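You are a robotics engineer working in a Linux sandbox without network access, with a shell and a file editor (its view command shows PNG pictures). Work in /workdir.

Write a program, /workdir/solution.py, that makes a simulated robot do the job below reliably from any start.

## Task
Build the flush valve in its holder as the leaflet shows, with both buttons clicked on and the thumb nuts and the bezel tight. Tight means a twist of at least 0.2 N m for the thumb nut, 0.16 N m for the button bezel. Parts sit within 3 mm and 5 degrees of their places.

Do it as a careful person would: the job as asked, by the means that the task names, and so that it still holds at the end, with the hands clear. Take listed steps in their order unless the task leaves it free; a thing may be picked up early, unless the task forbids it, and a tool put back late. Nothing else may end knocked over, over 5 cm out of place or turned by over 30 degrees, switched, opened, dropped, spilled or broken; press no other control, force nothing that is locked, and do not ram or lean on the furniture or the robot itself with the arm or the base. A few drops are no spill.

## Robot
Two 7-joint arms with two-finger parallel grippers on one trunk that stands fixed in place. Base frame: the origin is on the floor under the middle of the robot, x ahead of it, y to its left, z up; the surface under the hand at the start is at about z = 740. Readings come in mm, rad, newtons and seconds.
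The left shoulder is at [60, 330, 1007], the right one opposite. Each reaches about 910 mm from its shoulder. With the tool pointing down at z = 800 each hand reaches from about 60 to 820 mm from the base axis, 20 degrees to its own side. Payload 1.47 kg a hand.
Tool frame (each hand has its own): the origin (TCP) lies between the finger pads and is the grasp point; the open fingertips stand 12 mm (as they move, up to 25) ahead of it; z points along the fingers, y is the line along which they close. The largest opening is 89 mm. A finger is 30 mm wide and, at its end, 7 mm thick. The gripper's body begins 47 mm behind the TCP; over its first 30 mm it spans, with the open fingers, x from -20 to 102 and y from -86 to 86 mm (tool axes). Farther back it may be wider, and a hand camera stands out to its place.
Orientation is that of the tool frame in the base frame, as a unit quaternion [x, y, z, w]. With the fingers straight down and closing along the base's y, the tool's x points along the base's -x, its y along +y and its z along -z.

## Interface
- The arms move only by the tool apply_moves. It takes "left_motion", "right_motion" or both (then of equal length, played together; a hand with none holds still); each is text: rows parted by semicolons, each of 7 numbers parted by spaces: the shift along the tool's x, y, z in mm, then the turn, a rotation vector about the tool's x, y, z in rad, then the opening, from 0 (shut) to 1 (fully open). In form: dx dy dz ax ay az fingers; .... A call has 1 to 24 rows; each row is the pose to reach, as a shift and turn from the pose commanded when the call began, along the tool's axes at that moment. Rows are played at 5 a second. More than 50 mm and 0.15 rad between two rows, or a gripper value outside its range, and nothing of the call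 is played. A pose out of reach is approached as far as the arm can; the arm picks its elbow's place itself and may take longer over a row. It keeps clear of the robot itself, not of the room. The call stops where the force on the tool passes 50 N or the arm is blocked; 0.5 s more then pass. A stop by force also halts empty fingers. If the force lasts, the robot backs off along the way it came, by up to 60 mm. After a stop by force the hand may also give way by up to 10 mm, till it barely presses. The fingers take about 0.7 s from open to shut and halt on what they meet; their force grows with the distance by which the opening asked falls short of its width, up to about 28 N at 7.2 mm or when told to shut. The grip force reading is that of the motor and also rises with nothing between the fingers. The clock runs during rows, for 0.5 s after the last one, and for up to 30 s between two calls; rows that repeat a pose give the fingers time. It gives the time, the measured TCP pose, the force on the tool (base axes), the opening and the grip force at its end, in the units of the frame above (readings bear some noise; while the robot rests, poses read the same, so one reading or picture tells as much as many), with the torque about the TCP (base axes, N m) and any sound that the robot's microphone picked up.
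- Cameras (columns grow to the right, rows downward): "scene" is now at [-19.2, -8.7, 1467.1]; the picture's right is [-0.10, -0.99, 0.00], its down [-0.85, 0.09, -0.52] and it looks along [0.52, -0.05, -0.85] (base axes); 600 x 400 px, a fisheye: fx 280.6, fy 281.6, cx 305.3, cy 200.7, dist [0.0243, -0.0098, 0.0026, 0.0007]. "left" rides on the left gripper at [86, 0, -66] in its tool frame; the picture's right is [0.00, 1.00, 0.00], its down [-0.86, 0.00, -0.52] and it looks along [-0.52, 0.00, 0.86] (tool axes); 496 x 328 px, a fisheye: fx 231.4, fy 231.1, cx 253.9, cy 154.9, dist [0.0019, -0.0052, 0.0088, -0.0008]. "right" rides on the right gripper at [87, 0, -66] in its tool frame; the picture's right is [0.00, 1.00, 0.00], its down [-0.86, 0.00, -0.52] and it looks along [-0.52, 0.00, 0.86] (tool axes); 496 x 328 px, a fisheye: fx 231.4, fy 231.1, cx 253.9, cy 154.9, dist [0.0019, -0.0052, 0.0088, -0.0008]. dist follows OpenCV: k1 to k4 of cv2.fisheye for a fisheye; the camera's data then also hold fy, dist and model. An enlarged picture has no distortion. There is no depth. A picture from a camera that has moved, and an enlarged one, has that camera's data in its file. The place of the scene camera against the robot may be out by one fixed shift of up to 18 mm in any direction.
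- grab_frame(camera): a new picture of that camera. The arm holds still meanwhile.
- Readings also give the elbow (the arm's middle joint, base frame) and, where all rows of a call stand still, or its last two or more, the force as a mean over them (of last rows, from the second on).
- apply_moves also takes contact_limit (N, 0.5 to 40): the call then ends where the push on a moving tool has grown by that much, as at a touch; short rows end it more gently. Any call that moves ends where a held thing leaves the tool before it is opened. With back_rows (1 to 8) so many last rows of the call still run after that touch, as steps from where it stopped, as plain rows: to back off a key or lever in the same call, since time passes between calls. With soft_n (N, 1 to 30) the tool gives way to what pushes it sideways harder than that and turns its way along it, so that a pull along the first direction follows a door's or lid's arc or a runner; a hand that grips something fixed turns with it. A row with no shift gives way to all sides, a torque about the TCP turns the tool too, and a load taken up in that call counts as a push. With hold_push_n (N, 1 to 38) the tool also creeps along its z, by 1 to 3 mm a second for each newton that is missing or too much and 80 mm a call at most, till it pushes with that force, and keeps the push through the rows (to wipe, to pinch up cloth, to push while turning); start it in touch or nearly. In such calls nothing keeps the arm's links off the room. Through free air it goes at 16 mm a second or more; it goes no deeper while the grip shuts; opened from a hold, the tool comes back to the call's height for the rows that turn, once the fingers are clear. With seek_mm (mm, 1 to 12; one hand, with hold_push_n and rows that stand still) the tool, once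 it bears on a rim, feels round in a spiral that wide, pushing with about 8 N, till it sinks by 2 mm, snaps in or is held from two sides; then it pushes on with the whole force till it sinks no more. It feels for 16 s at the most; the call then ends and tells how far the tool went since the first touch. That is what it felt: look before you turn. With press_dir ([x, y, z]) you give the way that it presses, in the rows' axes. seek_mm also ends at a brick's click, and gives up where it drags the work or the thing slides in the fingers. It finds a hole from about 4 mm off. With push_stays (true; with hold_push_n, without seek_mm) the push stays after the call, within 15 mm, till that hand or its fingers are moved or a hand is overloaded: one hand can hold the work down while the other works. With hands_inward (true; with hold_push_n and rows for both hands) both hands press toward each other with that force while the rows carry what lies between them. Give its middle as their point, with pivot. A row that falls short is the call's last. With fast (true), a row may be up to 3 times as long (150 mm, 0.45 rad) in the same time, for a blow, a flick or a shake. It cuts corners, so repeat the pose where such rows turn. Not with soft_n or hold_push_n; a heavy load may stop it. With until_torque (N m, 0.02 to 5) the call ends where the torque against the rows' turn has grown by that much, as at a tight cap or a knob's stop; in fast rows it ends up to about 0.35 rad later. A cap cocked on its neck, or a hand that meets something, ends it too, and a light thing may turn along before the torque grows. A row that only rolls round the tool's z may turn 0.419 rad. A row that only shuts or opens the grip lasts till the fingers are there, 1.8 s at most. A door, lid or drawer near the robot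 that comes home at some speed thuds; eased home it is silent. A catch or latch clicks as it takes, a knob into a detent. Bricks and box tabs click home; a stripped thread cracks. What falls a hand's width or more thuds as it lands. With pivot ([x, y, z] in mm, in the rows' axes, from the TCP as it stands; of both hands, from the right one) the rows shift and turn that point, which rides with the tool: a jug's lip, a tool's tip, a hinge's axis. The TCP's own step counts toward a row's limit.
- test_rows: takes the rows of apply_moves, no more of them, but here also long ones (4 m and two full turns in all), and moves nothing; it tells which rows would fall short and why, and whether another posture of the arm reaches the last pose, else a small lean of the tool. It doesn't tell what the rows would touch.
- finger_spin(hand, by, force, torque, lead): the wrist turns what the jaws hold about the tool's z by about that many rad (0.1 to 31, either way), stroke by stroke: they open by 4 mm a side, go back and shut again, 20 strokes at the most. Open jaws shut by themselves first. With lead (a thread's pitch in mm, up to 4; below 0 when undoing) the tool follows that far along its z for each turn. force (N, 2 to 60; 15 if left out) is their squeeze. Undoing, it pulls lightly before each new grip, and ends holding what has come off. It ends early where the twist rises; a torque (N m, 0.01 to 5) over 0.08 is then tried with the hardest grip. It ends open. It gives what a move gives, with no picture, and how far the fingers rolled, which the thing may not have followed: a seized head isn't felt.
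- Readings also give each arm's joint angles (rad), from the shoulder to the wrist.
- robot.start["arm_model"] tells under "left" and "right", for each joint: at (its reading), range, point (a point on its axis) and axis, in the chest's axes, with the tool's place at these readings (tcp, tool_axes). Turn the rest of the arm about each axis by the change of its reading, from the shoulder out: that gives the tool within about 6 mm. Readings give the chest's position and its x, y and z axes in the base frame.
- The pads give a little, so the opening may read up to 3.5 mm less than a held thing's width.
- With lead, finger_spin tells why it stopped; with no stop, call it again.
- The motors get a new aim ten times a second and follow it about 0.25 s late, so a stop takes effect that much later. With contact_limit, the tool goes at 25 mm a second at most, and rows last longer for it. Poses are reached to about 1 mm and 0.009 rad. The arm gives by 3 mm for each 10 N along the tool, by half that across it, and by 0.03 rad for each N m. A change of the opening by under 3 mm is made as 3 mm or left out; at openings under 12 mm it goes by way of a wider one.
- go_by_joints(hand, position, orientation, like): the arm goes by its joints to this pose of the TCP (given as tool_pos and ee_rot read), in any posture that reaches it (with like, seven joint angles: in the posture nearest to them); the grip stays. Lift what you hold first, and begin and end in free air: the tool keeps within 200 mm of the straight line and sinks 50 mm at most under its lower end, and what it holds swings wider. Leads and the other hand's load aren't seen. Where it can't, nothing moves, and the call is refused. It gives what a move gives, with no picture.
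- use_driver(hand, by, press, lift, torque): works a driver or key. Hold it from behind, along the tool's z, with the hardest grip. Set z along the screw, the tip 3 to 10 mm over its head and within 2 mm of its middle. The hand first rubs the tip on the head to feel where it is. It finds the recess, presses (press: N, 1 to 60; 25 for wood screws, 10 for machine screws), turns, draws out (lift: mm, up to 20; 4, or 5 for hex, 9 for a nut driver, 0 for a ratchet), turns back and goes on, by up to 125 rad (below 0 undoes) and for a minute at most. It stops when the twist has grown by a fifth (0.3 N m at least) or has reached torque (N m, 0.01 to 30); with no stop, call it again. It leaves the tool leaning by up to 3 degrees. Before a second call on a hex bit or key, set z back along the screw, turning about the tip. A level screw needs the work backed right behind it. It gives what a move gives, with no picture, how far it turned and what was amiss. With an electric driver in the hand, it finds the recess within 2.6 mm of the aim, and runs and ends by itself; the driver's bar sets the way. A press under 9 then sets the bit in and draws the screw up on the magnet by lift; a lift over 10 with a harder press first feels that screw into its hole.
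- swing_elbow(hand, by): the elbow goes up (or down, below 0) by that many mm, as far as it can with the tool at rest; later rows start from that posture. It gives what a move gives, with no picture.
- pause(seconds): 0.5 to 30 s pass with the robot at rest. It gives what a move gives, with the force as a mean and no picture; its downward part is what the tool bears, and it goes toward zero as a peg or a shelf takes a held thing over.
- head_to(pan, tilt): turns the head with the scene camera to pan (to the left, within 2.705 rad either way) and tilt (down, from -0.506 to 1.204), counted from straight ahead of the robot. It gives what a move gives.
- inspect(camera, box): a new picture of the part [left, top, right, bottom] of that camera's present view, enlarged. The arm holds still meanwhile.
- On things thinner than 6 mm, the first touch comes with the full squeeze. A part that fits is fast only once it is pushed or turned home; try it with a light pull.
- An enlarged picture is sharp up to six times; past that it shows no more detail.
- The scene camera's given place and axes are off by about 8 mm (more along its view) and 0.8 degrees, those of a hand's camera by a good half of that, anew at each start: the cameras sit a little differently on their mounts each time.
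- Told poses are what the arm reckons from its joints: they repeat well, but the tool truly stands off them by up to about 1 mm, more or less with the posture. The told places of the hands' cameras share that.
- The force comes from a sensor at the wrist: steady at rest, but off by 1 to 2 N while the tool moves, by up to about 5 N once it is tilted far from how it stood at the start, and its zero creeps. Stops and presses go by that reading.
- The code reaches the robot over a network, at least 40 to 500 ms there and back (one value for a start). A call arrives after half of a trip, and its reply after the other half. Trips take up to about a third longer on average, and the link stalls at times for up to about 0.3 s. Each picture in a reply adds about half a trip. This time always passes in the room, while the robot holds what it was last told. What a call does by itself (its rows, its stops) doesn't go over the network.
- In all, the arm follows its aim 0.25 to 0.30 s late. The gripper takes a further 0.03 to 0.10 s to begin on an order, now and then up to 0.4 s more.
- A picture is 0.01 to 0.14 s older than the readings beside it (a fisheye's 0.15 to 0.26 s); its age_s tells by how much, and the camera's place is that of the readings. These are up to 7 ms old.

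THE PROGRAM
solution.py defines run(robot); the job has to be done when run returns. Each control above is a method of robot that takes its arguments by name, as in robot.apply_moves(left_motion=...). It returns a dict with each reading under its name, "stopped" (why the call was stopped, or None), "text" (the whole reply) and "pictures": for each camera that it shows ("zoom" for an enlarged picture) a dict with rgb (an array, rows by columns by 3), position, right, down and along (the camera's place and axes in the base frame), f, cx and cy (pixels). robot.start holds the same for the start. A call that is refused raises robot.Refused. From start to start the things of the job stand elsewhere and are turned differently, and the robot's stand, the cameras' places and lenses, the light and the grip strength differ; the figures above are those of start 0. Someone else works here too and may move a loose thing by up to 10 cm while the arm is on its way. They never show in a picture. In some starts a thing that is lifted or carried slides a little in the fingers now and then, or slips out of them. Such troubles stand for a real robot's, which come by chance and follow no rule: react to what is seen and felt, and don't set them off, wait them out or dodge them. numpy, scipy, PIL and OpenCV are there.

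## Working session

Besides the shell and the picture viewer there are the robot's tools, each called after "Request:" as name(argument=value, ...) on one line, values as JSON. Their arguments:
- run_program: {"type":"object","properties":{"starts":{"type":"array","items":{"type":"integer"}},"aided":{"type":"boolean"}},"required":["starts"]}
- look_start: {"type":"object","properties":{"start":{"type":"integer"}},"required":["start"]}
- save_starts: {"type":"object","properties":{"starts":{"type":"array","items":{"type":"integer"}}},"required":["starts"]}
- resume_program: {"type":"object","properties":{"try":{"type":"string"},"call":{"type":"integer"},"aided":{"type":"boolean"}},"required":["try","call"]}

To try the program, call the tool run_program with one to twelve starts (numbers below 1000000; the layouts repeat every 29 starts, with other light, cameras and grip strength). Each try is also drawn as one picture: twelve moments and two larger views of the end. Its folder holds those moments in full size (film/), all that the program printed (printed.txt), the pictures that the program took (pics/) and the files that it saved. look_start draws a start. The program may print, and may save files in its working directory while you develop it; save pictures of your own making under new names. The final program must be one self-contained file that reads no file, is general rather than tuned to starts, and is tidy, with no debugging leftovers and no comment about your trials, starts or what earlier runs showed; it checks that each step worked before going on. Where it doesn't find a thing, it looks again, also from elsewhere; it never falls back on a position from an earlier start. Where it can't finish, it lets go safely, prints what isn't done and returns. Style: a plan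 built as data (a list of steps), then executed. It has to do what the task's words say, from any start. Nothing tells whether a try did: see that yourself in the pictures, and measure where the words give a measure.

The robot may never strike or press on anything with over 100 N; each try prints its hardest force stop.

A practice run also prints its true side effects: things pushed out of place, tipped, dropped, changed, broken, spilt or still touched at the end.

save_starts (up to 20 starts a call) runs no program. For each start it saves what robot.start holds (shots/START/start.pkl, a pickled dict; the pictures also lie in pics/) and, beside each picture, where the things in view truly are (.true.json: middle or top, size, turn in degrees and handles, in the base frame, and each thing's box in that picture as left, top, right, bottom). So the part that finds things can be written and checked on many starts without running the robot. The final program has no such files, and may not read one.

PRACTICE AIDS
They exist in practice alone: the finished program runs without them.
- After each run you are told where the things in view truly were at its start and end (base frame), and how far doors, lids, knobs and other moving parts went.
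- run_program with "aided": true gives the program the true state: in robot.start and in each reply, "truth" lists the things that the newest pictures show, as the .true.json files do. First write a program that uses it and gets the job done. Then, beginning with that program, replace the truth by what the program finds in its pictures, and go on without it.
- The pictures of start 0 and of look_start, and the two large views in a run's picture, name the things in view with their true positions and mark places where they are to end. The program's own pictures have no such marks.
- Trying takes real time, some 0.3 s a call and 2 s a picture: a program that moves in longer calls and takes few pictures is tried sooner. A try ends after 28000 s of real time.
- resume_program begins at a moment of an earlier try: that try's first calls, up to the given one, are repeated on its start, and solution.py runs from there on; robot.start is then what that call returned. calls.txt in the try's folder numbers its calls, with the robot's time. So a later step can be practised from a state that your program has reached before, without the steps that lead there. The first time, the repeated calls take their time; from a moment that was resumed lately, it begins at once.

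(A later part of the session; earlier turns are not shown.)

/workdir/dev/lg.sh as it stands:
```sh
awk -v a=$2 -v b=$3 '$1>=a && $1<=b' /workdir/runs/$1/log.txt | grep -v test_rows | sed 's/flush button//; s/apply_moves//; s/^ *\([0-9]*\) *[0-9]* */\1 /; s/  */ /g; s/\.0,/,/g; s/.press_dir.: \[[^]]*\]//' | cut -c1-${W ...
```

```bash
cd /workdir && cat dev/src/10_head.py dev/src/60_table.py dev/src/70_planner.py
```

```text
"""Builds the flush valve in its holder, in the order of the leaflet.

Every thing is modelled as a few convex prisms. The same models serve to find things in the
pictures, to measure how a part sits in the fingers, and to choose grips that touch nothing else.
Lengths are mm and angles degrees unless a name says otherwise; poses are 4 x 4 matrices.
"""
from collections import Counter
from contextlib import suppress
from copy import copy
from dataclasses import dataclass, field
from functools import cached_property, lru_cache
from itertools import islice, product

import cv2
import numpy as np
from numpy.linalg import inv, norm
from scipy.spatial.transform import Rotation

TABLE = 740.0


class Trouble(Exception):
    """Something went wrong that another attempt may put right."""


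class Slip(Trouble):
    """A part has left the fingers."""


class GiveUp(Exception):
    """The job cannot go on."""



# ---------------------------------------------------------------- what is on the table

CLEAR = 0.7  # the rating above which one view is proof enough


class Table:
    """What is known of the things on the table, and of the room between them."""

    CELL = 10.0
    CENTRE, HALF_X, HALF_Y = (650, 0), 500, 750

    def __init__(self, needed):
        self.needed = needed  # how many things of each shape there are
        self.block = None
        self.built = {}       # for each step that is done, the part as it sits in the valve
        self.loose = []
        self.clutter = []     # the leaflet, the wall and whatever else stands behind the work
        self.cells = grid(self.CENTRE, self.HALF_X, self.HALF_Y, self.CELL)
        self.open = None      # the cells that are table top
        self.backdrop = None  # the view from which they were charted
        self.doubt = 0.0      # how much speaks for the buttons having been taken for each other

    @property
    def frame(self):
        return self.block.pose

    def things(self, without=None):
        return [body for body in (self.block, *self.built.values(), *self.loose) if body is not without]

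    def obstacles(self, without=None):
        return self.things(without) + self.clutter

    def of(self, shape):
        return [body for body in self.loose if body.shape is shape]

    def missing(self, shape):
        return self.needed[shape] - sum(body.shape is shape for body in (*self.loose, *self.built.values()))

    def next_for(self, step):
        """The part to use for a step: near its place, and surely what it seems."""
        goal = self.frame @ step.place
        return min(self.of(step.shape), key=lambda body: apart(body.pose, goal) - 100 * body.rating, default=None)

    def swap(self, old, *new):
        self.loose = [body for body in self.loose if body is not old] + list(new)

    def settle(self, step, sunk=False):
        """Notes a part as on its seat."""
        self.built[step] = step.body(raised(self.frame, -step.sinks if sunk else 0))

    def skew(self, step):
        """How far a part of the valve is turned from the way it should face."""
        return untwist(inv(step.body(self.frame).pose) @ self.built[step].pose)[5]

    def chart(self, view, smallest):
        """Maps the table top. Whatever is not known, and larger than `smallest`, counts as a tall obstacle."""
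        self.backdrop, pixels = view, view.project(self.cells)
        plain = view.coloured('table') | (view.outreach(self.things()) < FAR)
        strange = ~(view.inside(pixels) & view.sample(plain, pixels))
        strange = np.uint8(strange).reshape(int(2 * self.HALF_Y / self.CELL) + 1, -1)
        strange = cv2.morphologyEx(strange, cv2.MORPH_CLOSE, np.ones((3, 3)))
        self.open = cv2.morphologyEx(strange, cv2.MORPH_OPEN, np.ones((int(smallest / self.CELL) | 1,) * 2)) == 0
        cells = self.cells[~self.open.ravel() & (self.cells[:, 0] > self.block.origin[0] + 110)]
        self.clutter = []
        for y in range(-650, 650, 50):
            behind = cells[(cells[:, 1] >= y) & (cells[:, 1] <= y + 50), 0]
            if len(behind):
                screen = Prism(box(behind.min() - 5, behind.min() + 400, y, y + 50), 0, 270)
                self.clutter.append(Body(Shape('clutter', [screen]), shift(z=TABLE)))

    def on_top(self, places, border):
        """Those of the places that are on the table top and at least `border` inside its open part."""
        inside = cv2.distanceTransform(np.pad(np.uint8(self.open), 1), cv2.DIST_L2, 5)[1:-1, 1:-1] * self.CELL
        cell = np.rint((places[:, :2] - self.cells[0, :2]) / self.CELL).astype(int)
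        column, row = np.clip(cell, 0, np.array(inside.shape[::-1]) - 1).T
        return places[inside[row, column] > border]

    def slots(self):
        """Where the rods stand in their rack."""
        return [carry(rack.pose, [0, SLOT_Y * end, 4]) for rack in self.of(RACK) for end in ENDS]

    def look_for(self, view, shape, count, others, fallen=False, least=0.42):
        """Up to `count` things of a shape that the view shows besides the others, the surest first."""
        places = self.on_top(grid(self.CENTRE, self.HALF_X, self.HALF_Y, 4 if shape is BRIDGE else 3), 15)
        if shape.colour == 'chrome':
            places = on_bare_top(view, shape, near_colour(view, view.coloured(shape.colour), shape, places), others)
        found = [] if shape is ROD else find(view, shape, places, others, count, least=least)
        for slot in self.slots() if shape is ROD else ():
            found += find(view, ROD, grid(slot, 2, 2, 1, slot[2]), others + found, 1, [(0, 0)], least - 0.1)
        if fallen and not shape.period:
            found += find(view, shape, places, others, count, attitudes_of(shape, True), least)
        return sorted(found, key=lambda body: -body.rating)[:count]

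    def gather(self, view, fallen=False, least=0.42):
        """Adds the things that are missing and show in the view."""
        for family in FAMILIES:
            found = [body for shape in family if self.missing(shape) > 0
                     for body in self.look_for(view, shape, self.missing(shape) + len(family) // 3,
                                               self.things(), fallen, least)]
            for body in sorted(found, key=lambda body: -body.rating):
                if self.missing(body.shape) > 0 and not any(overlap(body, other) for other in self.loose):
                    self.loose.append(body)

    def sort_buttons(self, view):
        """The two buttons look much alike. They swap names as soon as all the views so far speak for that."""
        buttons = [body for body in self.loose if body.shape in TWINS]
        for body in buttons:
            others, places = self.things(body), grid(body.middle, 14, 14, 2, body.bounds[0][2])
            if in_plain_view(view, body, others):
                own, twin = (max([0.4] + [merit(view, seen, others) for seen in find(view, shape, places, others)])
                             for shape in (body.shape, TWINS[body.shape]))
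                self.doubt += twin - own
        if self.doubt > 0 and not any(step.shape in TWINS for step in self.built):
            self.doubt = -self.doubt
            for body in buttons:
                place, twin = shift(*body.middle[:2], body.bounds[0][2]), TWINS[body.shape]
                self.swap(body, Body(twin, place @ twin.resting(*attitude(body.pose))))

    def strays(self, view, shape):
        """The pixels that have a shape's colour and that no known part accounts for; less surely on the grey base."""
        mask = view.coloured(shape.colour).copy()
        for colour in {body.shape.colour for body in self.things()} - {''}:
            covered = view.outreach([body for body in self.things() if body.shape.colour == colour]) < FAR
            mask &= cv2.dilate(np.uint8(covered), np.ones((5, 5))) * view.coloured(colour) == 0
        return mask * np.where(view.outreach([Body(BASE, self.frame)]) < FAR, 0.4, 1.0)

    def clues(self, overview, shape):
        """Places at which the head sees stray colour of a shape, above all where it showed none before."""
        changed = norm(overview.tints - self.backdrop.tints, axis=-1) > 0.25
        places = self.on_top(grid(self.CENTRE, self.HALF_X, 560, self.CELL, TABLE + 15), 0)
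        amounts = overview.density(self.strays(overview, shape) * (0.1 + changed), places, shape.size)
        return peaks(places, amounts / (1 + (norm(places - self.block.origin, axis=1) / 400) ** 2), 3, 90, 0.015)

    def examine(self, views, shape, place):
        """Adds a missing part, however it lies, if several views show it about a place."""
        middles = levels(self.on_top(grid(place, 120, 120, 6), 0)[:, :2], TABLE + np.arange(5, 200, 6))
        masks = [self.strays(view, shape) for view in views]
        amounts = np.mean([view.density(mask == 1, middles, shape.size) ** 0.5 for view, mask in zip(views, masks)], 0)
        found = [find_perched(views, masks, shape, middle, self.things())
                 for middle in peaks(middles, amounts, 4, 0.7 * shape.size, 0.15)]
        self.loose += sorted((body for body in found if body.rating > 0.52), key=lambda body: -body.rating)[:1]

    def spot(self, view, body, within, least=0.45, faith=0.12):
        """The thing as the view shows it near its known place, if it does; `faith` is that it has stayed as it was."""
        others, (yaw, tilt) = self.things(body), attitude(body.pose)
        turns = body.shape.period or 10 < abs(tilt) < 170
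        attitudes = [(yaw, tilt)] + (attitudes_of(body.shape, True) if turns else
                                     [(yaw, 180 - abs(tilt))] * (180 in body.shape.rests))
        places = grid(body.middle, within, within, max(1, within / 7), body.bounds[0][2])
        found = find(view, body.shape, places, others, 1, attitudes, least)
        stayed = fit(view, body, (3, 3, 0, 0, 0, 5 if turns else 0), others)
        stayed.rating = view.support(stayed, others)
        if stayed.rating > least + 0.15:
            found.append(stayed)
        return max(found, key=lambda seen: merit(view, seen, others) * (1 + faith * alike(seen, body)), default=None)

    def refresh(self, view, wanted=None):
        """Brings up to date the things in a view; gives the wanted one anew, or None if it isn't there."""
        result = None
        for body in [body for family in FAMILIES for shape in family for body in self.of(shape)]:
            if body is not wanted and not in_plain_view(view, body, self.things(body)):
                continue
            near = self.spot(view, body, 14)
            found = [near] if near else self.look_for(view, body.shape, 1, self.things(body), True, CLEAR)
            if body is wanted:
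                self.swap(body, *found)
                result = found[0] if found else None
            elif found and found[0].rating > CLEAR:
                self.swap(body, *found)
        self.gather(view, True, CLEAR)
        self.sort_buttons(view)
        return result if result in self.loose else None

    def free_spots(self, part, count=6):
        """Roomy places near the holder to put a part down on, the best first."""
        wish = np.array([self.block.origin[0] - 110, 0.4 * self.block.origin[1]])
        places = self.on_top(grid(wish, 250, 350, 25), 55)
        others = self.obstacles(part)
        worth = [clearance(place[None], others, 90) - 0.12 * norm(place[:2] - wish) for place in places]
        return peaks(places, np.array(worth), count, 70)


# ---------------------------------------------------------------- choosing grips and ways

GAP = 7.0  # between each open finger and the part


@dataclass
class Grip:
    arm: Arm
    part: Body
    tool: np.ndarray
    width: float
    opening: float = WIDEST
    cost: float = 0.0


@dataclass
class Move:
    grip: Grip
    release: np.ndarray  # the tool's pose at which the part is let go
    goal: np.ndarray     # the part's pose then
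    opening: float
    cost: float
    rise: float          # how far above that pose the straight way down begins
    stop: Body           # the part at rest on the table, unless the move fits it

    @property
    def course(self):
        pick, release = self.grip.tool, self.release
        over_pick, over_release = (self.grip.arm.drawn_in(raised(pose, 140)) for pose in (pick, release))
        return [over_pick, pick, over_pick, over_release, raised(release, self.rise), release]


@dataclass
class Lessons:
    """What has already been tried during the present step."""
    setbacks: list = field(default_factory=list)  # the arms and tilts with which it failed
    fumbles: list = field(default_factory=list)   # the grips that did not take hold
    stops: list = field(default_factory=list)     # the part as it was put down on the way


def handiest(grips):
    """The cheapest grips, and a few for each other arm and tilt."""
    chosen, kinds = [], Counter()
    for grip in sorted(grips, key=lambda grip: grip.cost):
        kind = grip.arm, round(tilt_of(grip.tool))
        kinds[kind] += 1
        if len(chosen) < 80 or kinds[kind] <= 12:
            chosen.append(grip)
    return chosen


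def is_upended(part):
    """Whether a round part stands on its head."""
    return not part.shape.period and part.pose[2, 2] < -0.99


def guises(part):
    """The poses that a part may equally be said to have, as far as they lead to other moves."""
    if part.shape.reversible and abs(part.pose[2, 2]) < 0.3:
        return [part, part.reversed()]
    if is_upended(part):
        return [part.moved(part.pose @ turn(z=yaw)) for yaw in range(0, 360, 15)]
    return [part]


def bite(part, tool, width):
    """How far inside their edges both pads meet a part."""
    x, y, z = carry(inv(tool), part.skin).T
    depth = np.minimum(15 - np.abs(x), tip_of(width) - z)
    return min(depth[np.abs(side * y - width / 2) < 2].max(initial=0) for side in ENDS)


class Planner:
    """Chooses, for the table as it is now, where the hands take a part and where they put it."""

    def __init__(self, arms, table, part, thorough=False, lessons=None):
        self.arms, self.table, self.part, self.thorough = arms, table, part, thorough
        self.lessons = lessons or Lessons()
        self.obstacles = table.obstacles(part)
        self.known = {}

    def awkwardness(self, arm, tool, width):
        """A cost for gripping or letting go at a pose, and how wide to open there; None if it won't do."""
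        key = (arm.side, round(width), *np.rint(tool[:3].ravel() * ((100, 100, 100, 5) * 3)).astype(int))
            self.known[key] = None
            tilt, winding = tilt_of(tool), abs(arm.winding(tool))
            spare = min(arm.spare(tool), arm.spare(raised(tool, 50)))
            # A steeply tilted hand is turned aside, or the wrist would be straight and might turn over.
            least, most = 55 * (abs(tilt) > 47 and not self.thorough), 140 if abs(tilt) < 20 else 95
            if (-57 < tilt < 65 and least <= winding < most and SPARE < spare < 430
                    and carry(tool, WRIST.corners)[:, 2].min() > TABLE + 10):
                for opening, price in ((width + 2 * GAP, 0.0), (width + GAP, 1.5)):
                    skin = np.vstack([arm.skin(tool, opening), carry(tool, fingers(round(width)).skin)])
                    room = clearance(skin, self.obstacles, 14)
                    if room > 1.8 and skin[:, 2].min() > TABLE + 1:
                        cost = (abs(tilt) / 15 + (winding / 100) ** 2 + max(0, 25 - spare) / 10
                                + (14 - room) ** 2 / 40 + price)
                        self.known[key] = cost, opening
                        break

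    def fumbled(self, arm, tool):
        return any(grip.arm is arm and norm(untwist(inv(grip.tool) @ tool)) < 14 for grip in self.lessons.fumbles)

    def pinches(self, part, height):
        """The headings in which the fingers can close on a part, each with its middle, its width and a cost.

        A part is held most steadily across its flat sides.
        """
        hold, yaw = part.hold, attitude(part.pose)[0]
        skews = {90: 0, 0: 4}
        if not hold.sided:
            skews = dict.fromkeys(range(0, 180, 15), 0)
        elif is_upended(part):
            skews = {0: 0}
        elif self.thorough and part.upright:
            skews.update({-10: 6, 10: 6, -20: 7, 20: 7})
        for (skew, cost), turned in product(skews.items(), (0, 180)):
            heading = yaw + skew + turned
            ahead, closing = turn(z=heading)[:3, :2].T
            middle = carry(part.pose, [hold.x, 0, height]) - hold.short * ahead
            extent, lengthwise = (part.corners - middle) @ closing, abs(closing @ part.pose[:3, 2])
            if not hold.sided and lengthwise < 0.1:
                yield heading, middle, hold.width, cost
            elif hold.sided and not 0.2 < lengthwise < 0.96 and np.ptp(extent) < WIDEST - 2 * GAP:
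                yield heading, middle + (extent.max() + extent.min()) / 2 * closing, np.ptp(extent), cost

    def grips(self, part, low=None, steepest=60):
        hold, low = part.hold, low or part.hold.low
        inset = (part.shape.height - low) / 2
        tilts, nudges = (0, 15, 30, 45, 60, -20), [(0, 0)]
        if self.thorough and part is self.part:
            tilts = range(-30, 61, 5)
            nudges = list(product((0, 0.7, 0.3 * np.ptp(part.corners[:, 2])), sorted(range(-15, 16, 3), key=abs)))
        for guise, tilt in product(guises(part), [tilt for tilt in tilts if abs(tilt) <= steepest]):
            for heading, middle, width, cost in self.pinches(guise, low + inset):
                plain = tool_pose(middle, heading, tilt) @ shift(tilt / 15, 0, inset - tip_of(width))
                arms = [arm for arm in self.arms if arm.spare(plain) > -10]
                for lift, slide in nudges:
                    tool = plain @ shift(slide)
                    if hold.floor:
                        tool = raised(tool, max(0, hold.floor + 2 - fingertips(inv(guise.pose) @ tool, width)))
                    tool = raised(tool, max(0, part.bounds[0][2] + 2 + lift - fingertips(tool, width - hold.gives)))
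                    chancy = slide or lift or part.shape is ROD and width > 2 * ROD.hold.width
                    if not arms or chancy and bite(part, tool, width) < 3.5 or part.clearance(carry(tool, PALM)) < 3:
                        continue
                    for arm in arms[:]:
                        rated = not self.fumbled(arm, tool) and self.awkwardness(arm, tool, width)
                        if rated:
                            arms.remove(arm)
                            extra = cost + (tilt < 0) + abs(slide) / 6 + (lift > 1)
                            yield Grip(arm, guise, tool, width, rated[1], rated[0] + extra)

    def moves(self, grips, goal, step=None, stop=None):
        """The ways to bring the part to a pose with one of the grips, the handiest first."""
        spins = abs(attitude(goal)[1]) < 5 and not self.part.shape.period
        goals = [goal @ turn(z=yaw) for yaw in range(0, 360 if spins else 1, 15)]
        rise = step.entry + 10 - step.seat - step.drop if step else 25
        moves = []
        for grip in grips:
            arm, relative = grip.arm, inv(grip.part.pose) @ grip.tool
            tilt = tilt_of(goal @ relative)
            if abs((goal @ relative)[2, 1]) > 0.1 or step and step.square and abs(tilt) > 5:
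                continue
            doubt = 2 * sum(arm is failed and abs(tilt - tilted) < 8 for failed, tilted in self.lessons.setbacks)
            for pose in goals:
                release = pose @ relative
                swing = abs(arm.winding(release) - arm.winding(grip.tool))
                rated = (arm.spare(raised(release, rise)) > SPARE and (swing < 70 or tilt_of(grip.tool) < 50)
                         and self.awkwardness(arm, release, grip.width))
                if rated:
                    cost = grip.cost + rated[0] + doubt + swing / 200
                    moves.append(Move(grip, release, pose, rated[1], cost, rise, stop))
        return sorted(moves, key=lambda move: move.cost)

    @cached_property
    def spots(self):
        return self.table.free_spots(self.part)

    def stops(self, tilt, yaw, turned=False):
        """Poses in which the part could be put down."""
        shape = self.part.shape
        tilt = shape.rest_near(tilt)
        if shape is ROD and not tilt:
            yield from (Body(ROD, shift(*slot)) for slot in self.table.slots()
                        if all(norm(slot - rod.origin) > 10 for rod in self.table.of(ROD)))
            return
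        for by in sorted(range(180, -180, -30), key=abs) if shape.period or tilt % 180 or turned else [0]:
            for spot in self.spots:
                stop = Body(shape, shift(*spot) @ shape.resting(yaw + by, tilt))
                if clearance(stop.skin, self.obstacles) > 20:
                    yield stop

    def routes(self, part, step, stops, dearest=np.inf):
        """The first moves of ways to fit the part that put it down so many times in between.

        For a part that is upside down and can lie on its side, the way ends there.
        """
        tilt, shape = attitude(part.pose)[1], part.shape
        capsized = abs(tilt) > 170 and 90 in shape.rests
        if stops == 0 and part.upright:
            grips = handiest(self.grips(part, step.low, 0 if step.square else 45))
            yield from self.moves(grips, raised(self.table.frame @ step.place, step.drop), step)[::4]
        if stops == 0 and not capsized:
            return
        grips = handiest(self.grips(part))
        stood_up = stops == 1 and not capsized
        leans = shape.leans if stood_up and not part.upright else {0: 1}
        rest = (0, step.yaw) if stood_up else (tilt if stops else 90, 0)
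        for stop, lean in product(self.stops(*rest, turned=any(leans)), leans) if grips else ():
            if stops > 1 and any(alike(stop, earlier) for earlier in self.lessons.stops):
                continue
            moves = self.moves(grips, raised(stop.pose @ shape.tipped(lean), leans[lean]), stop=stop)
            if moves and (stops == 0 or any(onward.cost < dearest
                                            for onward in islice(self.routes(stop, step, stops - 1), 1))):
                yield from moves[:2]

    def options(self, step):
        """Moves towards fitting the part; a stop on the table is preferred to a very awkward direct move."""
        direct = list(islice(self.routes(self.part, step, 0), 10))
        if direct and self.part.upright and direct[0].cost > 9:
            yield from islice(self.routes(self.part, step, 1, direct[0].cost - 3), 6)
        yield from direct
        for stops in (1, 2):
            yield from islice(self.routes(self.part, step, stops), 10)

    def shunts(self, grips=None):
        """Moves that only take the part to a roomy place."""
        grips = grips or handiest(self.grips(self.part))
        yaw, tilt = attitude(self.part.pose)
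        for stop in self.stops(tilt, yaw) if grips else ():
            yield from self.moves(grips, raised(stop.pose, 1.0), stop=stop)[:2]

    def drags(self):
        """Arms, poses in which their fingertips bear on top of the part, and shifts after which it can be gripped."""
        part, touches, shares = self.part, [], (0.1, 0.25, 0.5, 0.75, 1)
        top = max(part.skin, key=lambda point: point[2] - 0.3 * norm((point - part.middle)[:2]))[2]
        for arm, heading, (tilt, slide) in product(self.arms, attitude(part.pose)[0] + np.arange(0, 360, 30),
                                                   ((0, 0), (0, 14), (0, -14), (15, 15), (30, 15), (45, 15))):
            tool = tool_pose((*part.middle[:2], top), heading, tilt) @ shift(slide, 0, -tip_of(GAP))
            rated = self.awkwardness(arm, tool, 0)
            if rated:
                touches.append((rated[0] + abs(slide) / 4 + 4 * abs(tool[:3, 1] @ part.pose[:3, 2]), arm, tool))
        touches.sort(key=lambda touch: touch[0])
        tightest = min(clearance(part.skin, self.obstacles), 3) - 1
        for length in (35, 70, 120) if touches else ():
            ways = self.table.on_top(part.middle + levels(disc(length)[::4], [0]), 55) - part.middle
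            rooms = [[clearance(part.skin + share * way, self.obstacles) for share in shares] for way in ways]
            for room, way in sorted(zip(rooms, ways), key=lambda option: -sum(option[0])):
                if min(room) > tightest and any(self.grips(part.moved(shift(*way) @ part.pose))):
                    yield from ((arm, tool, shift(*way)) for _, arm, tool in touches[:8]
                                if all(self.awkwardness(arm, shift(*share * way) @ tool, 0) for share in shares))


def flight(arm, start, end, obstacles, opening, load=None):
    """Waypoints up, across and down, at the least height that keeps well clear of everything."""
    best, most = None, -np.inf
    lowest = min(start[2, 3], end[2, 3])
    for pull in (0, 120):
        for height in (lowest, *np.arange(lowest + 15, 1080, 15)):
            first, last = (arm.drawn_in(raised(pose, max(0, height - pose[2, 3]))) for pose in (start, end))
            corners = [first, last]
            if pull:
                corners[1:1] = [shift(*pull * unit(arm.shoulder[:2] - pose[:2, 3])) @ pose for pose in corners]
            room = 22.0
            for pose in arm.way(corners[1:], 25, 12, start=first):
                points = arm.skin(pose, opening)
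                if load:
                    points = np.vstack([points, carry(pose @ load.pose, load.shape.skin)])
                room = min(clearance(points, obstacles, room), points[:, 2].min() - TABLE)
                if room < most:
                    break
            if room > most + 1:
                best, most = corners, room
            if most > 21:
                return best
    if most < 3:
        raise Trouble(f'the {arm.side} arm has no clear way')
    return best


def outlooks(arm, point, height, obstacles, winding=0):
    """Poses at about a height from which the hand's camera sees a point, the handiest first."""
    options = []
    for turned, tilt, back, higher in product(range(-120, 121, 30), (0, 15, 30, 45), range(0, 201, 50), (0, 90)):
        place = np.r_[point[:2] + back * unit(arm.shoulder[:2] - point[:2]), height + higher]
        pose = tool_pose(place, arm.bearing(place) + turned, tilt)
        seen = unit(carry(inv(pose @ arm.mount), point))
        if SPARE < arm.spare(pose) < 430 and abs(seen[0]) < 0.4 and -0.33 < seen[1] < 0.2:
            options.append((abs(turned - winding) / 30 + tilt / 25 + back / 100 + higher / 20, pose))
    for _, pose in sorted(options, key=lambda option: option[0]):
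        if clearance(arm.skin(pose, WIDEST), obstacles) > 22:
            yield pose
```

```bash
cd /workdir && cat dev/src/80_job.py
```

```text
# ---------------------------------------------------------------- doing

SEATED = 3.5  # how far off its seat a part may seem to be


class Job:
    """The robot at its table: looking, taking hold and putting down."""

    def __init__(self, robot, needed):
        self.link = Link(robot)
        self.arms = [Arm(self.link, side) for side in ('left', 'right')]
        self.table = Table(needed)
        self.head_error = np.eye(4)
        self.lessons = Lessons()

    def make_way(self, arm):
        for other in self.arms:
            if other is not arm:
                self.park(other)

    def can_reach(self, arm, goals):
        fault = arm.fault(goals)
        if 'other arm' in fault:
            self.make_way(arm)
            fault = arm.fault(goals)
        if fault and arm.contorted and not arm.load:
            self.park(arm)
            fault = arm.fault(goals)
        return not fault

    def travel(self, arm, goal, opening=None):
        """Takes an arm to a pose by a clear way, once the other arm has made room."""
        if goal is not arm.home:
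            self.make_way(arm)
        widest = arm.opening if opening is None else max(opening, arm.opening)
        obstacles = self.table.obstacles() if self.table.block else []
        corners = flight(arm, arm.pose, goal, obstacles, widest, arm.load)
        if norm(corners[0][:3, 3] - arm.pose[:3, 3]) > 3:
            arm.go(corners[0])
        arm.asked = arm.asked if opening is None else opening
        arm.go(*corners[1:], corners[-1], goal)

    def park(self, arm):
        try:
            if norm(arm.pose[:3, 3] - arm.home[:3, 3]) > 20:
                self.travel(arm, arm.home)
        finally:
            if arm.strain > 0.55 and arm.pose[2, 3] > TABLE + 300:
                arm.untangle()

    def overview(self):
        """A sharp picture of the whole table from the head."""
        for arm in self.arms:
            self.park(arm)
        self.link.call('head_to', pan=0.0, tilt=0.92)
        self.link.call('pause', seconds=0.5)
        tiles = [self.link.call('inspect', camera='scene', box=[u, v, u + 144, v + 116])['pictures']['zoom']
                 for u in (100, 233, 366) for v in (90, 195)]
        return View(mosaic(tiles), self.head_error)

    def bring_camera(self, point, height=985.0, arms=None, winding=0):
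        """Takes the handiest arm to where its camera sees a point; gives that arm."""
        for arm in arms or sorted(self.arms, key=lambda arm: norm(arm.shoulder - point)):
            for pose in islice(outlooks(arm, point, height, self.table.obstacles(), winding), 6):
                if self.can_reach(arm, [pose]):
                    self.travel(arm, pose, WIDEST)
                    return arm
        raise Trouble('no hand can look at the place')

    def look_at(self, point, radius, **where):
        return self.bring_camera(point, **where).view(point, radius)

    def set_holder(self, pose):
        self.table.block = Body(BLOCK, pose)
        self.table.built[FOOTING] = Body(BASE, pose)

    def find_holder(self, overview):
        """Finds the holder, and with it how the hands' cameras sit on their mounts."""
        found = find(overview, HOLDER, grid((580, 0), 330, 400, 5), least=0.2)
        if not found:
            raise Trouble('the holder is not to be seen')
        holder = found[0]
        self.set_holder(holder.pose)
        self.table.chart(overview, 95)
        for arm in sorted(self.arms, key=lambda arm: -norm(arm.shoulder - holder.origin)):
            views = [self.look_at(holder.origin + [0, 0, 50], 145, arms=[arm], winding=winding)
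                     for winding in (-90, 0, 90)]
            for _ in range(2):
                error, holder = calibrate(views, holder, (30, 30, 0.5, 0.05, 0.05, 3), (5, 5, 6, 0.6, 0.6, 0.6))
                holder = holder.moved(max(
                    (holder.pose, holder.pose @ turn(z=180)),
                    key=lambda pose: sum(view.support(Body(SEAT, pose)) for view in views)))
            arm.camera_error = error
            self.set_holder(shift(*holder.origin[:2], TABLE) @ turn(z=attitude(holder.pose)[0]))
        self.head_error = calibrate([overview], holder, np.zeros(6), (12, 12, 15, 0.9, 0.9, 0.9))[0]

    def survey(self, overview):
        self.table.chart(overview, 95)
        self.table.gather(overview)
        self.table.gather(overview)
        self.table.sort_buttons(overview)
        self.table.chart(overview, 50)

    def haunts(self, shape, near):
        """Where a missing part may be: about its last place, where the head sees a sign of it, or anywhere."""
        yield from near
        yield from self.table.clues(self.overview(), shape)
        yield from (rack.middle for rack in self.table.of(RACK) if shape is ROD)
        yield self.table.block.origin + [0, 0, 80]
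        for y, x in product((0, 230, -230, 460, -460), (-110, 130)):
            yield from self.table.on_top(self.table.block.origin + [[x, y, 0]], 0)

    def search(self, shape, near, wary):
        """Looks for a missing part. If one view doesn't show it, or if wary of single views, it compares three."""
        table = self.table
        for place in self.haunts(shape, near):
            views = []
            for winding in (0, 120, -120):
                with suppress(Trouble):
                    views.append(self.look_at(place, 170, winding=winding))
                    if not wary:
                        table.refresh(views[-1])
                if not table.missing(shape):
                    return
            if len(views) > 1:
                table.examine(views, shape, place)
            if not table.missing(shape):
                return
        if not table.of(shape):
            raise (Trouble if wary else GiveUp)(f'the {shape.name} is nowhere to be seen')

    def choose(self, part, step=None):
        """The handiest move for a step, or else out of the way, that the robot itself finds no fault with."""
        for thorough in (False, True):
            planner = Planner(self.arms, self.table, part, thorough, self.lessons)
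            for move in planner.options(step) if step else islice(planner.shunts(), 12):
                if self.can_reach(move.grip.arm, move.course):
                    return move
        return None

    def approach(self, part, step=None):
        """Brings a hand over a part; gives the part as seen from there, or None if it is somewhere else."""
        move = self.choose(part, step)
        if move and tilt_of(move.grip.tool) < 40:
            arm = move.grip.arm
            self.travel(arm, arm.drawn_in(raised(move.grip.tool, 120)), WIDEST)
        else:
            arm = self.bring_camera(part.middle, TABLE + 150, move and [move.grip.arm])
        seen = self.table.refresh(arm.view(part.middle, 150), part)
        if seen and seen.shape.telltale:
            rough, seen = seen, self.look_closely(arm, seen) or seen
            self.table.swap(rough, seen)
        return seen if seen and norm(seen.middle - part.middle) < 25 else None

    def look_closely(self, arm, part, faith=0.12):
        return self.table.spot(arm.view(part.middle, 1.2 * part.ball[1] + 15), part, 7, 0.35, faith)

    def fetch(self, step):
        """Takes up a part for a step; gives the move that was chosen for it."""
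        table, last_seen = self.table, [grip.part.middle for grip in self.lessons.fumbles[-1:]]
        for attempt in range(8):
            if table.missing(step.shape):
                self.search(step.shape, last_seen, wary=attempt % 3 == 2)
            part = table.next_for(step)
            last_seen = [part.middle]
            part = self.approach(part, step)
            move = part and self.choose(part, step)
            if move:
                self.take(part, move)
                return move
            if part and not any(map(self.shunt, self.blockers(part))) and not self.drag(part):
                raise Trouble(f'no hand has a way to take the {part.shape.name}')
        raise Trouble(f'the {step.shape.name} is not found where it seemed to be')

    def blockers(self, part):
        """The loose parts beside one, the nearest first, if it could be gripped without them."""
        beside = [other for other in self.table.loose if other.shape.hold and 0 < apart(other.pose, part.pose) < 150]
        cleared = copy(self.table)
        cleared.loose = [other for other in cleared.loose if other not in beside]
        if not any(Planner(self.arms, cleared, part, True, self.lessons).grips(part)):
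            return []
        return sorted(beside, key=lambda other: apart(other.pose, part.pose))

    def drag(self, part):
        """Draws a part that cannot be gripped into the open, with the fingertips on top of it; False if no hand can."""
        for arm, tool, way in islice(Planner(self.arms, self.table, part, True).drags(), 12):
            if self.can_reach(arm, [raised(tool, 50), tool, way @ tool]):
                self.travel(arm, raised(tool, 50), GAP)
                self.table.swap(part, part.moved(way @ part.pose))
                if not arm.feel(raised(tool, -5), force=3):
                    arm.play(arm.way([way @ arm.aim], step=2), hold_push_n=4, press_dir=arm.downward)
                arm.go(raised(arm.pose, 50), step=10)
                return True
        return False

    def shunt(self, part):
        """Moves a part to a roomy place; False if no hand can."""
        if part not in self.table.loose or not self.choose(part):
            return False
        part = self.approach(part)
        move = part and self.choose(part)
        if move:
            self.take(part, move)
            self.put_down(move)
        return True

    def close_in(self, grip):
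        """Brings the open fingers about a part, looking again on the way; gives the part as last seen."""
        part, arm = grip.part, grip.arm
        relative = inv(part.pose) @ grip.tool
        above = part.bounds[1][2] + 12 - fingertips(grip.tool, grip.opening)
        arm.go(raised(grip.tool, above))
        for height in (above, 0):
            if height == 0 and not arm.feel(part.pose @ relative, step=4):
                raise Trouble(f'the fingers touched something beside the {part.shape.name}')
            seen = self.look_closely(arm, part, faith=0.15 + abs(tilt_of(grip.tool)) / 150)
            if seen is None or norm(untwist(inv(part.pose) @ seen.pose)[3:]) > 12:
                raise Trouble(f'the {part.shape.name} does not lie as it seemed to')
            part = seen
            arm.go(raised(part.pose @ relative, height))
        return part

    def take(self, part, move):
        """Grips a part and lifts it. If that fails, the part counts as missing until it is seen anew."""
        grip = move.grip
        arm, width = grip.arm, grip.width - part.hold.gives
        above = part.bounds[1][2] + 47 - fingertips(grip.tool, grip.opening)
        self.travel(arm, arm.drawn_in(raised(grip.tool, above)), grip.opening)
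        self.table.swap(part)
        self.lessons.fumbles.append(grip)
        part = self.close_in(grip)
        if arm.contorted and arm.fault(move.course[2:]):
            raise Trouble(f'the {arm.side} arm could not carry the {part.shape.name} from this posture')
        arm.jaws(width - 8)
        if not -4 < arm.opening - width < 2.5:
            arm.jaws(grip.opening)
            raise Trouble(f'the fingers did not close on the {part.shape.name} as they should')
        self.lessons.fumbles.pop()
        arm.load, arm.gripped = part.moved(inv(arm.pose) @ part.pose), width
        arm.go(raised(arm.pose, 8), step=4)
        arm.go(raised(arm.pose, 40), step=20)

    @staticmethod
    def weigh_up(arm, view):
        """Measures how the part sits in the fingers; False if it isn't seen there."""
        held = follow(view, arm.held, arm.pose)
        if held.rating > 0.4:
            arm.load = held.moved(inv(arm.pose) @ held.pose)
        return held.rating > 0.4

    @staticmethod
    def tool_for(arm, goal):
        """The tool's pose that puts the held part at a pose; a round part keeps its present turn."""
        if not arm.load.shape.period and abs(attitude(goal)[1]) < 45:
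            goal = goal @ turn(z=wrap(heading_of(arm.held.pose @ DOWN) - heading_of(goal @ DOWN)))
        return goal @ inv(arm.load.pose)

    def put_down(self, move):
        """Puts the held part down on the table."""
        arm, goal = move.grip.arm, move.goal
        self.travel(arm, arm.drawn_in(raised(goal @ inv(arm.load.pose), 70)))
        if not move.grip.part.hold.gives:
            self.weigh_up(arm, arm.view(arm.held.middle, 1.2 * arm.held.ball[1] + 20))
        tool = self.tool_for(arm, goal)
        if arm.feel(raised(tool, move.rise), step=5):
            arm.feel(raised(tool, -1.0), force=4, step=1.5)
        arm.let_go(move.opening)
        self.table.loose.append(move.stop)
        self.lessons.stops.append(move.stop)
        arm.go(raised(arm.pose, 50), step=20)

    def recover(self):
        """After trouble: the hands rise, and a part still held goes back on the table."""
        for arm in self.arms:
            if apart(arm.pose, arm.home) > 20:
                self.lessons.setbacks.append((arm, tilt_of(arm.pose)))
            if arm.load is None and arm.opening > arm.asked + 2:
                arm.jaws(arm.opening + 2 * GAP)
            lowest = (arm.held.corners if arm.load else arm.skin(arm.pose, arm.opening))[:, 2].min()
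            if lowest < TABLE + 195:
                with suppress(Trouble):
                    arm.play(arm.way([arm.drawn_in(raised(arm.pose, min(TABLE + 200 - lowest, 130)))], 15))
            if arm.load:
                self.set_aside(arm)

    def set_aside(self, arm):
        grip = Grip(arm, arm.held, arm.pose, arm.gripped + arm.held.hold.gives)
        for move in islice(Planner([arm], self.table, grip.part).shunts([grip]), 20):
            if self.can_reach(arm, [move.release]):
                return self.put_down(move)
        spot = min(self.table.free_spots(None), key=lambda spot: norm(spot - arm.shoulder))
        self.travel(arm, tool_pose(spot + [0, 0, 150], arm.bearing(spot)))
        arm.feel(raised(arm.pose, -125))
        arm.let_go(arm.opening + 2 * GAP)
        arm.go(raised(arm.pose, 100), step=20)

    def sight(self, view, host, point, held):
        """The valve's frame as a part of it implies it, measured most closely about a point."""
        table = self.table
        expected, others = host.body(table.frame), [*table.things(table.built[host]), held]
        slack = (1.2, 1.2, 0.6, 0.3, 0.3, 0 if host.shape is TUBE else 0.6)
        tried = [fit(view, expected, slack, others, shift(*point), REACHES[first:]) for first in (1, 0)]
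        seen = max(tried, key=lambda body: view.support(body, others))
        return seen.pose @ inv(host.place) if view.support(seen, others) > 0.5 else table.frame

    def check_seat(self, step, arm=None):
        """Gives how far a part stands above its seat, or None if it isn't there.

        The arm looks from where it is; if that doesn't show the part, a hand looks from elsewhere.
        """
        table = self.table
        expected, others = step.body(table.frame), table.things(table.built.get(step))
        radius = expected.ball[1] + 40
        for winding in (None, -60, 60)[arm is None:]:
            view = (arm.view(expected.middle, radius) if winding is None else
                    self.look_at(expected.middle, radius, height=expected.bounds[1][2] + 85, winding=winding))
            seen = find_on_guide(view, expected, others, (0, -step.sinks), step.entry - step.seat)
            if seen.rating > (0.68 if step.shape.colour == 'chrome' else 0.5):
                table.built[step] = seen
                return seen.origin[2] - expected.origin[2]
        table.built.pop(step, None)
        return None

    def hover(self, step, tool_height, opening, headings):
        """Brings the handiest hand upright over a part of the valve; gives the arm and its working pose."""
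        part = self.table.built[step]
        options = [(arm, tool_pose((*part.middle[:2], TABLE + tool_height), heading))
                   for arm in self.arms for heading in headings]
        options = [(abs(arm.winding(tool)) / 30 - min(arm.spare(tool), 40) / 4 + apart(arm.pose, tool) / 200, arm, tool)
                   for arm, tool in options if arm.spare(tool) > 2 and abs(arm.winding(tool)) < 140
                   and clearance(arm.skin(tool, opening), self.table.obstacles(part)) > -1]
        for _, arm, tool in sorted(options, key=lambda option: option[0])[:6]:
            over = raised(tool, max(TABLE + step.entry, part.bounds[1][2]) + 15 - fingertips(tool, opening))
            if self.can_reach(arm, [over, tool]):
                self.travel(arm, over, opening)
                if self.check_seat(step, arm) is None:
                    raise Trouble(f'the {part.shape.name} is not where it was put')
                centring = shift(*(self.table.built[step].middle - part.middle)[:2])
                self.travel(arm, centring @ over, opening)
                return arm, centring @ tool
        raise Trouble(f'no hand reaches the {part.shape.name} upright')

    @staticmethod
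    def leave(arm, step):
        """Lifts the open fingers clear of a part of the valve."""
        clear = TABLE + max(step.seat + step.shape.height, step.entry) + 15
        arm.go(raised(arm.pose, max(clear - fingertips(arm.pose, arm.opening), 25)), step=15)

    def push_down(self, step, force):
        """Pushes a part of the valve square and down with the fingertips; gives how far above its seat they feel it."""
        hold, top = step.shape.hold, step.seat + step.shape.height
        headings = attitude(self.table.frame)[0] + step.yaw + np.arange(0, 360, 30)
        arm, tool = self.hover(step, top + tip_of(hold.straddle), hold.straddle or 40,
                               headings[3::6] if hold.sided else headings)
        arm.jaws(hold.straddle)
        if not arm.feel(raised(tool, -step.sinks - 4), force=3):
            if hold.sided:
                arm.swivel(self.table.built[step].origin, -self.table.skew(step))
            arm.shove(force)
        felt = fingertips(arm.pose, hold.straddle) - TABLE - top
        self.leave(arm, step)
        arm.jaws(hold.straddle or 40)
        return felt if self.check_seat(step, arm) is not None else None
```

```bash
cd /workdir && cat dev/src/90_plan.py; bash dev/lg.sh 048_start35 257 330
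```

```text
# ---------------------------------------------------------------- the steps

@dataclass(frozen=True)
class Survey:
    name: str

    def do(self, job):
        overview = job.overview()
        job.find_holder(overview)
        job.survey(overview)


@dataclass(frozen=True)
class MakeRoom:
    """Moves aside, while that can still be done, the parts that the growing valve would hem in."""
    name: str
    fits: tuple

    def hemmed_in(self, job):
        future = copy(job.table)
        future.built = dict(future.built)
        for step in self.fits:
            part = future.next_for(step)
            if part and not any(Planner(job.arms, future, part).grips(part)):
                yield part
            future.swap(part)
            future.settle(step)

    def do(self, job):
        for _ in range(4):
            if not any(map(job.shunt, self.hemmed_in(job))):
                break


@dataclass(frozen=True)
class Fit:
    """Puts a part on its host. Heights are those of the part's underside above the table."""
    name: str
    shape: Shape
    host: 'Fit' = None    # the step that put in place what it goes onto
    y: float = 0.0
    entry: float = 0.0    # where it first meets what is already built
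    guided: float = 0.0   # below this, it can only slide on to its seat
    seat: float = 0.0     # where it comes to rest
    sinks: float = 0.0    # how much further it goes when it is clicked or screwed home
    drop: float = 1.5     # how far above its seat it is let go
    yaw: float = 0.0
    low: float = None     # how far down the fingers reach, if less far than usual
    square: bool = False  # whether the hand has to be upright
    push: float = 0.0     # the force that a push fit takes

    @property
    def place(self):
        return shift(0, self.y, self.seat) @ turn(z=self.yaw)

    def body(self, frame):
        return Body(self.shape, frame @ self.place)

    def do(self, job):
        excess = job.check_seat(self) if self in job.table.built else None
        if excess is None:
            excess = job.check_seat(self, self.bring(job))
        if excess is not None and excess > SEATED:
            excess = job.push_down(self, self.push or 15)
        if excess is None or excess > SEATED:
            raise Trouble(f'the {self.shape.name} is not on its seat')
        job.table.settle(self)

    def bring(self, job):
        for _ in range(6):
            move = job.fetch(self)
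            if move.stop:
                job.put_down(move)
                continue
            arm = move.grip.arm
            try:
                self.insert(job, move)
            finally:
                # Even a part that slipped from the fingers may have fallen onto its seat.
                if arm.load is None:
                    job.table.settle(self)
            job.leave(arm, self)
            return arm
        raise Trouble(f'the {self.shape.name} cannot be brought within reach')

    def line_up(self, job, arm, height):
        """Measures the held part against its host, and brings it right over it."""
        mouth = carry(job.table.frame, [0, self.y, self.entry])
        held = arm.held
        view = arm.view((held.middle + mouth) / 2, max(held.ball[1] + 25, 0.9 * norm(held.middle - mouth), 75))
        if not job.weigh_up(arm, view):
            raise Trouble(f'the {self.shape.name} does not sit in the fingers as it should')
        frame = job.sight(view, self.host, mouth, arm.held)
        goal = shift(*carry(frame, [0, self.y, self.entry])[:2], TABLE + height) @ turn(z=attitude(frame)[0] + self.yaw)
        tool = job.tool_for(arm, goal)
        arm.go(raised(tool, 2))
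        arm.go(tool)
        return goal

    def insert(self, job, move):
        arm = move.grip.arm
        job.travel(arm, arm.drawn_in(raised(move.release, move.rise + 25)))
        self.line_up(job, arm, self.entry + 5)
        job.link.sounds.clear()
        for _ in range(4):
            if self.slide_on(arm, self.line_up(job, arm, self.entry + 3)):
                break
            arm.go(raised(arm.pose, TABLE + self.entry + 8 - arm.held.origin[2]), step=8)
        else:
            raise Trouble(f'the {self.shape.name} does not go on')
        arm.let_go(move.opening)

    def slide_on(self, arm, goal):
        """Lowers the part from just over its host; True if it gets far enough to be let go."""
        def lower(over):
            end = np.r_[over[:2], TABLE + self.seat + self.drop]
            return arm.feel(shift(*end - carry(arm.aim, arm.load.origin)) @ arm.aim, force=5, step=2)

        def is_guided():
            return arm.held.origin[2] < TABLE + self.guided

        through = lower(goal[:3, 3])
        for _ in range(2):
            if not through and not is_guided():
                arm.seek(self.push or 8)
                if not self.push:
                    arm.ease()
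                    through = lower(arm.held.origin)
        if not through and self.push:
            arm.shove(self.push)
        return through or is_guided()


@dataclass(frozen=True)
class Click:
    """Presses a button home with the shut fingertips."""
    name: str
    fit: Fit

    def do(self, job):
        if self.fit not in job.table.built:
            self.fit.do(job)
        excess = job.push_down(self.fit, 38)
        if excess is None or excess > SEATED or 'snap' not in ' '.join(job.link.sounds):
            raise Trouble(f'the {self.fit.shape.name} has not clicked')
        for _ in range(3):
            if excess is not None and abs(job.table.skew(self.fit)) > 1.8:
                excess = job.push_down(self.fit, 5)
        if excess is None or abs(job.table.skew(self.fit)) > 5:
            raise Trouble(f'the {self.fit.shape.name} does not sit square')
        job.table.settle(self.fit, sunk=True)


@dataclass(frozen=True)
class Tighten:
    """Screws a part down until it has twice stood the torque (N m)."""
    name: str
    fit: Fit
    lead: float
    torque: float

    def do(self, job):
        step, hold = self.fit, self.fit.shape.hold
        if step not in job.table.built:
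            step.do(job)
        height = step.seat - step.sinks + max(hold.low, 4) + tip_of(hold.width)
        arm, tool = job.hover(step, height, hold.width + 8, range(0, 360, 30))
        if not arm.feel(tool):
            raise Trouble(f'the fingers touched something beside the {step.shape.name}')
        firm = 0
        for _ in range(int(step.sinks / self.lead / 2) + 4):
            arm.go(shift(*tool[:3, 3] - arm.pose[:3, 3]) @ arm.pose)
            firm = firm + 1 if arm.spin(self.lead, self.torque) else 0
            if firm == 2:
                break
        job.leave(arm, step)
        excess = job.check_seat(step, arm)
        if firm == 2 and excess is not None and excess > SEATED - step.sinks:
            excess = job.push_down(step, 5)
        if firm < 2 or excess is None or excess > SEATED - step.sinks:
            raise Trouble(f'the {step.shape.name} is not tight on its seat')
        job.table.settle(step, sunk=True)


@dataclass(frozen=True)
class StandBack:
    name: str

    def do(self, job):
        job.recover()
        for arm in job.arms:
            job.park(arm)


FOOTING = Fit('the base, which is in the holder', BASE)


def make_plan():
    """The leaflet's steps. The holder's +y end is the one that the valve's axis is nearer to."""
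    tube = Fit('put the overflow tube on the seal', TUBE, FOOTING, VALVE_Y, 88, 53, 46)
    bridge = Fit('put the bridge on the columns', BRIDGE, FOOTING, 0, 160.5, 141, 136, yaw=90)
    nuts = [Fit('put a thumb nut on its column', NUT, bridge, COLUMN_Y * end, 160.5, 156.5, 152.5, sinks=7.5)
            for end in ENDS]
    buttons = [Fit('put the large button on its rod', LARGE_BUTTON, bridge, VALVE_Y - ROD_Y, 186, 180, 168,
                   sinks=1, drop=8.5, yaw=-90, square=True),
               Fit('put the small button on its rod', SMALL_BUTTON, bridge, VALVE_Y + ROD_Y, 191, 180, 168,
                   sinks=1, drop=9.5, yaw=90, low=16, square=True)]
    bezel = Fit('put the bezel over the buttons', BEZEL, bridge, VALVE_Y, 191, 165, 161, sinks=6)
    steps = [
        Fit('push the seal onto its seat', SEAL, FOOTING, VALVE_Y, 88, 82, 42, drop=0.0, square=True, push=36),
        tube,
        Fit('put the large float on the tube', LARGE_FLOAT, tube, VALVE_Y, 144, 139.5, 52, drop=12, low=15),
        Fit('put the first collar on the tube', COLLAR, tube, VALVE_Y, 144, 139.5, 78),
        Fit('put the small float on the tube', SMALL_FLOAT, tube, VALVE_Y, 144, 139.5, 93),
        Fit('put the second collar on the tube', COLLAR, tube, VALVE_Y, 144, 139.5, 115),
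        *(Fit('put a spacer on its column', SPACER, FOOTING, COLUMN_Y * end, 160.5, 100, 36) for end in ENDS),
        bridge,
        *(step for nut in nuts for step in (nut, Tighten('tighten the thumb nut', nut, lead=1.25, torque=0.3))),
        *(Fit('put a push rod into the bridge', ROD, bridge, VALVE_Y + ROD_Y * end, 167, 160, 148) for end in ENDS),
        *(step for button in buttons for step in (button, Click('click the button on', button))),
        bezel, Tighten('tighten the bezel', bezel, lead=2.0, torque=0.25),
    ]
    fits = tuple(step for step in steps if isinstance(step, Fit))
    return [Survey('find the holder and the parts'), MakeRoom('make room about the holder', fits), *steps]


def carry_out(job, step):
    """Does a step, and tries again until it is done or the same thing keeps going wrong."""
    job.lessons = Lessons()
    troubles = Counter()
    while max(troubles.values(), default=0) < 4 and troubles.total() < 10:
        try:
            if troubles:
                job.recover()
            return step.do(job)
        except Trouble as trouble:
            print(f'{step.name}: {trouble}')
            troubles[str(trouble)] += 0.5 if isinstance(trouble, Slip) else 1
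    raise GiveUp(f'too much went wrong in trying to {step.name}')


def run(robot):
    plan = make_plan()
    job = Job(robot, Counter([RACK] + [step.shape for step in plan if isinstance(step, Fit)]))
    for steps in (plan, [StandBack('let go and take the hands clear')]):
        try:
            while steps:
                carry_out(job, steps[0])
                print('done:', steps.pop(0).name)
        except GiveUp as reason:
            print(f'stopped: {reason}')
            print('not done:', '; '.join(step.name for step in steps))
257 STEP 8 put a spacer on its column real 348
258 choose left [721.7 -8.5 850.5] h-30 t15.0 w26/40 -> [591.6 63.6 888. ] h-30 t15.0 cost 2.9 FINAL 0.6s
261 PRINT buttons swapped -0.38
261 refresh column spacer [725.4 -10.7 740. ] rot[-0. 0. -0.] r0.86 truth [726, -11, 790.0] y-48.0 t0 z740.0
262 choose left [722.2 -8.8 850.5] h-30 t15.0 w26/40 -> [591.6 63.6 888. ] h-30 t15.0 cost 2.9 FINAL 0.9s
262 TAKE L15
266 spot column spacer [725.6 -10.4 740. ] rot[-0. 0. 0.] r0.89
270 spot column spacer [725.4 -10.4 740. ] rot[-0. 0. 0.] r0.85
275 {} | [722.7, -8.2, 958.6] F [0.4, -0.2, -0.1] w 18.0 stopped in row 2 (left hand): the held thing left the tool; the commanded pose is now the measured one []
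275 PRINT put a spacer on its column: the column spacer has slipped out of the fingers
284 seat None column spacer [594.8 61.8 776. ] rot[0. 0. 0.1] r0.00 truth [668, 21, 770.0] y-120.0 t68 z737.0
284 SEARCH column spacer {'wary': False}
295 survey clues [array([660., 40.]), array([ 590., -150.]), array([740., -10.])]
299 doubt -0.65
299 refresh None
303 doubt -0.66
303 refresh None
308 doubt -0.59
308 refresh None
308 PRINT examine [667.2 20.8 769.8] t69 r0.89
308 truth [668, 21, 770.0] y-120.0 t68 z737.0
308 PRINT no move column spacer
313 doubt -0.86
313 refresh column spacer [709.8 1.7 751.5] rot[-89.5 19.1 131.4] r0.83 truth [668, 21, 770.0] y-120.0 t68 z737.0
313 PRINT no move column spacer
321 PRINT drag True truth [668, 21, 770.0] y-120.0 t68 z737.0
322 choose right [648.2 6.6 803.4] h156 t0.0 w26/40 -> [452.8 97.7 770.6] h30 t-21.5 cost 7.1 STOP 1.4s
327 doubt -1.05
327 refresh None
327 SEARCH column spacer {'wary': True}
```

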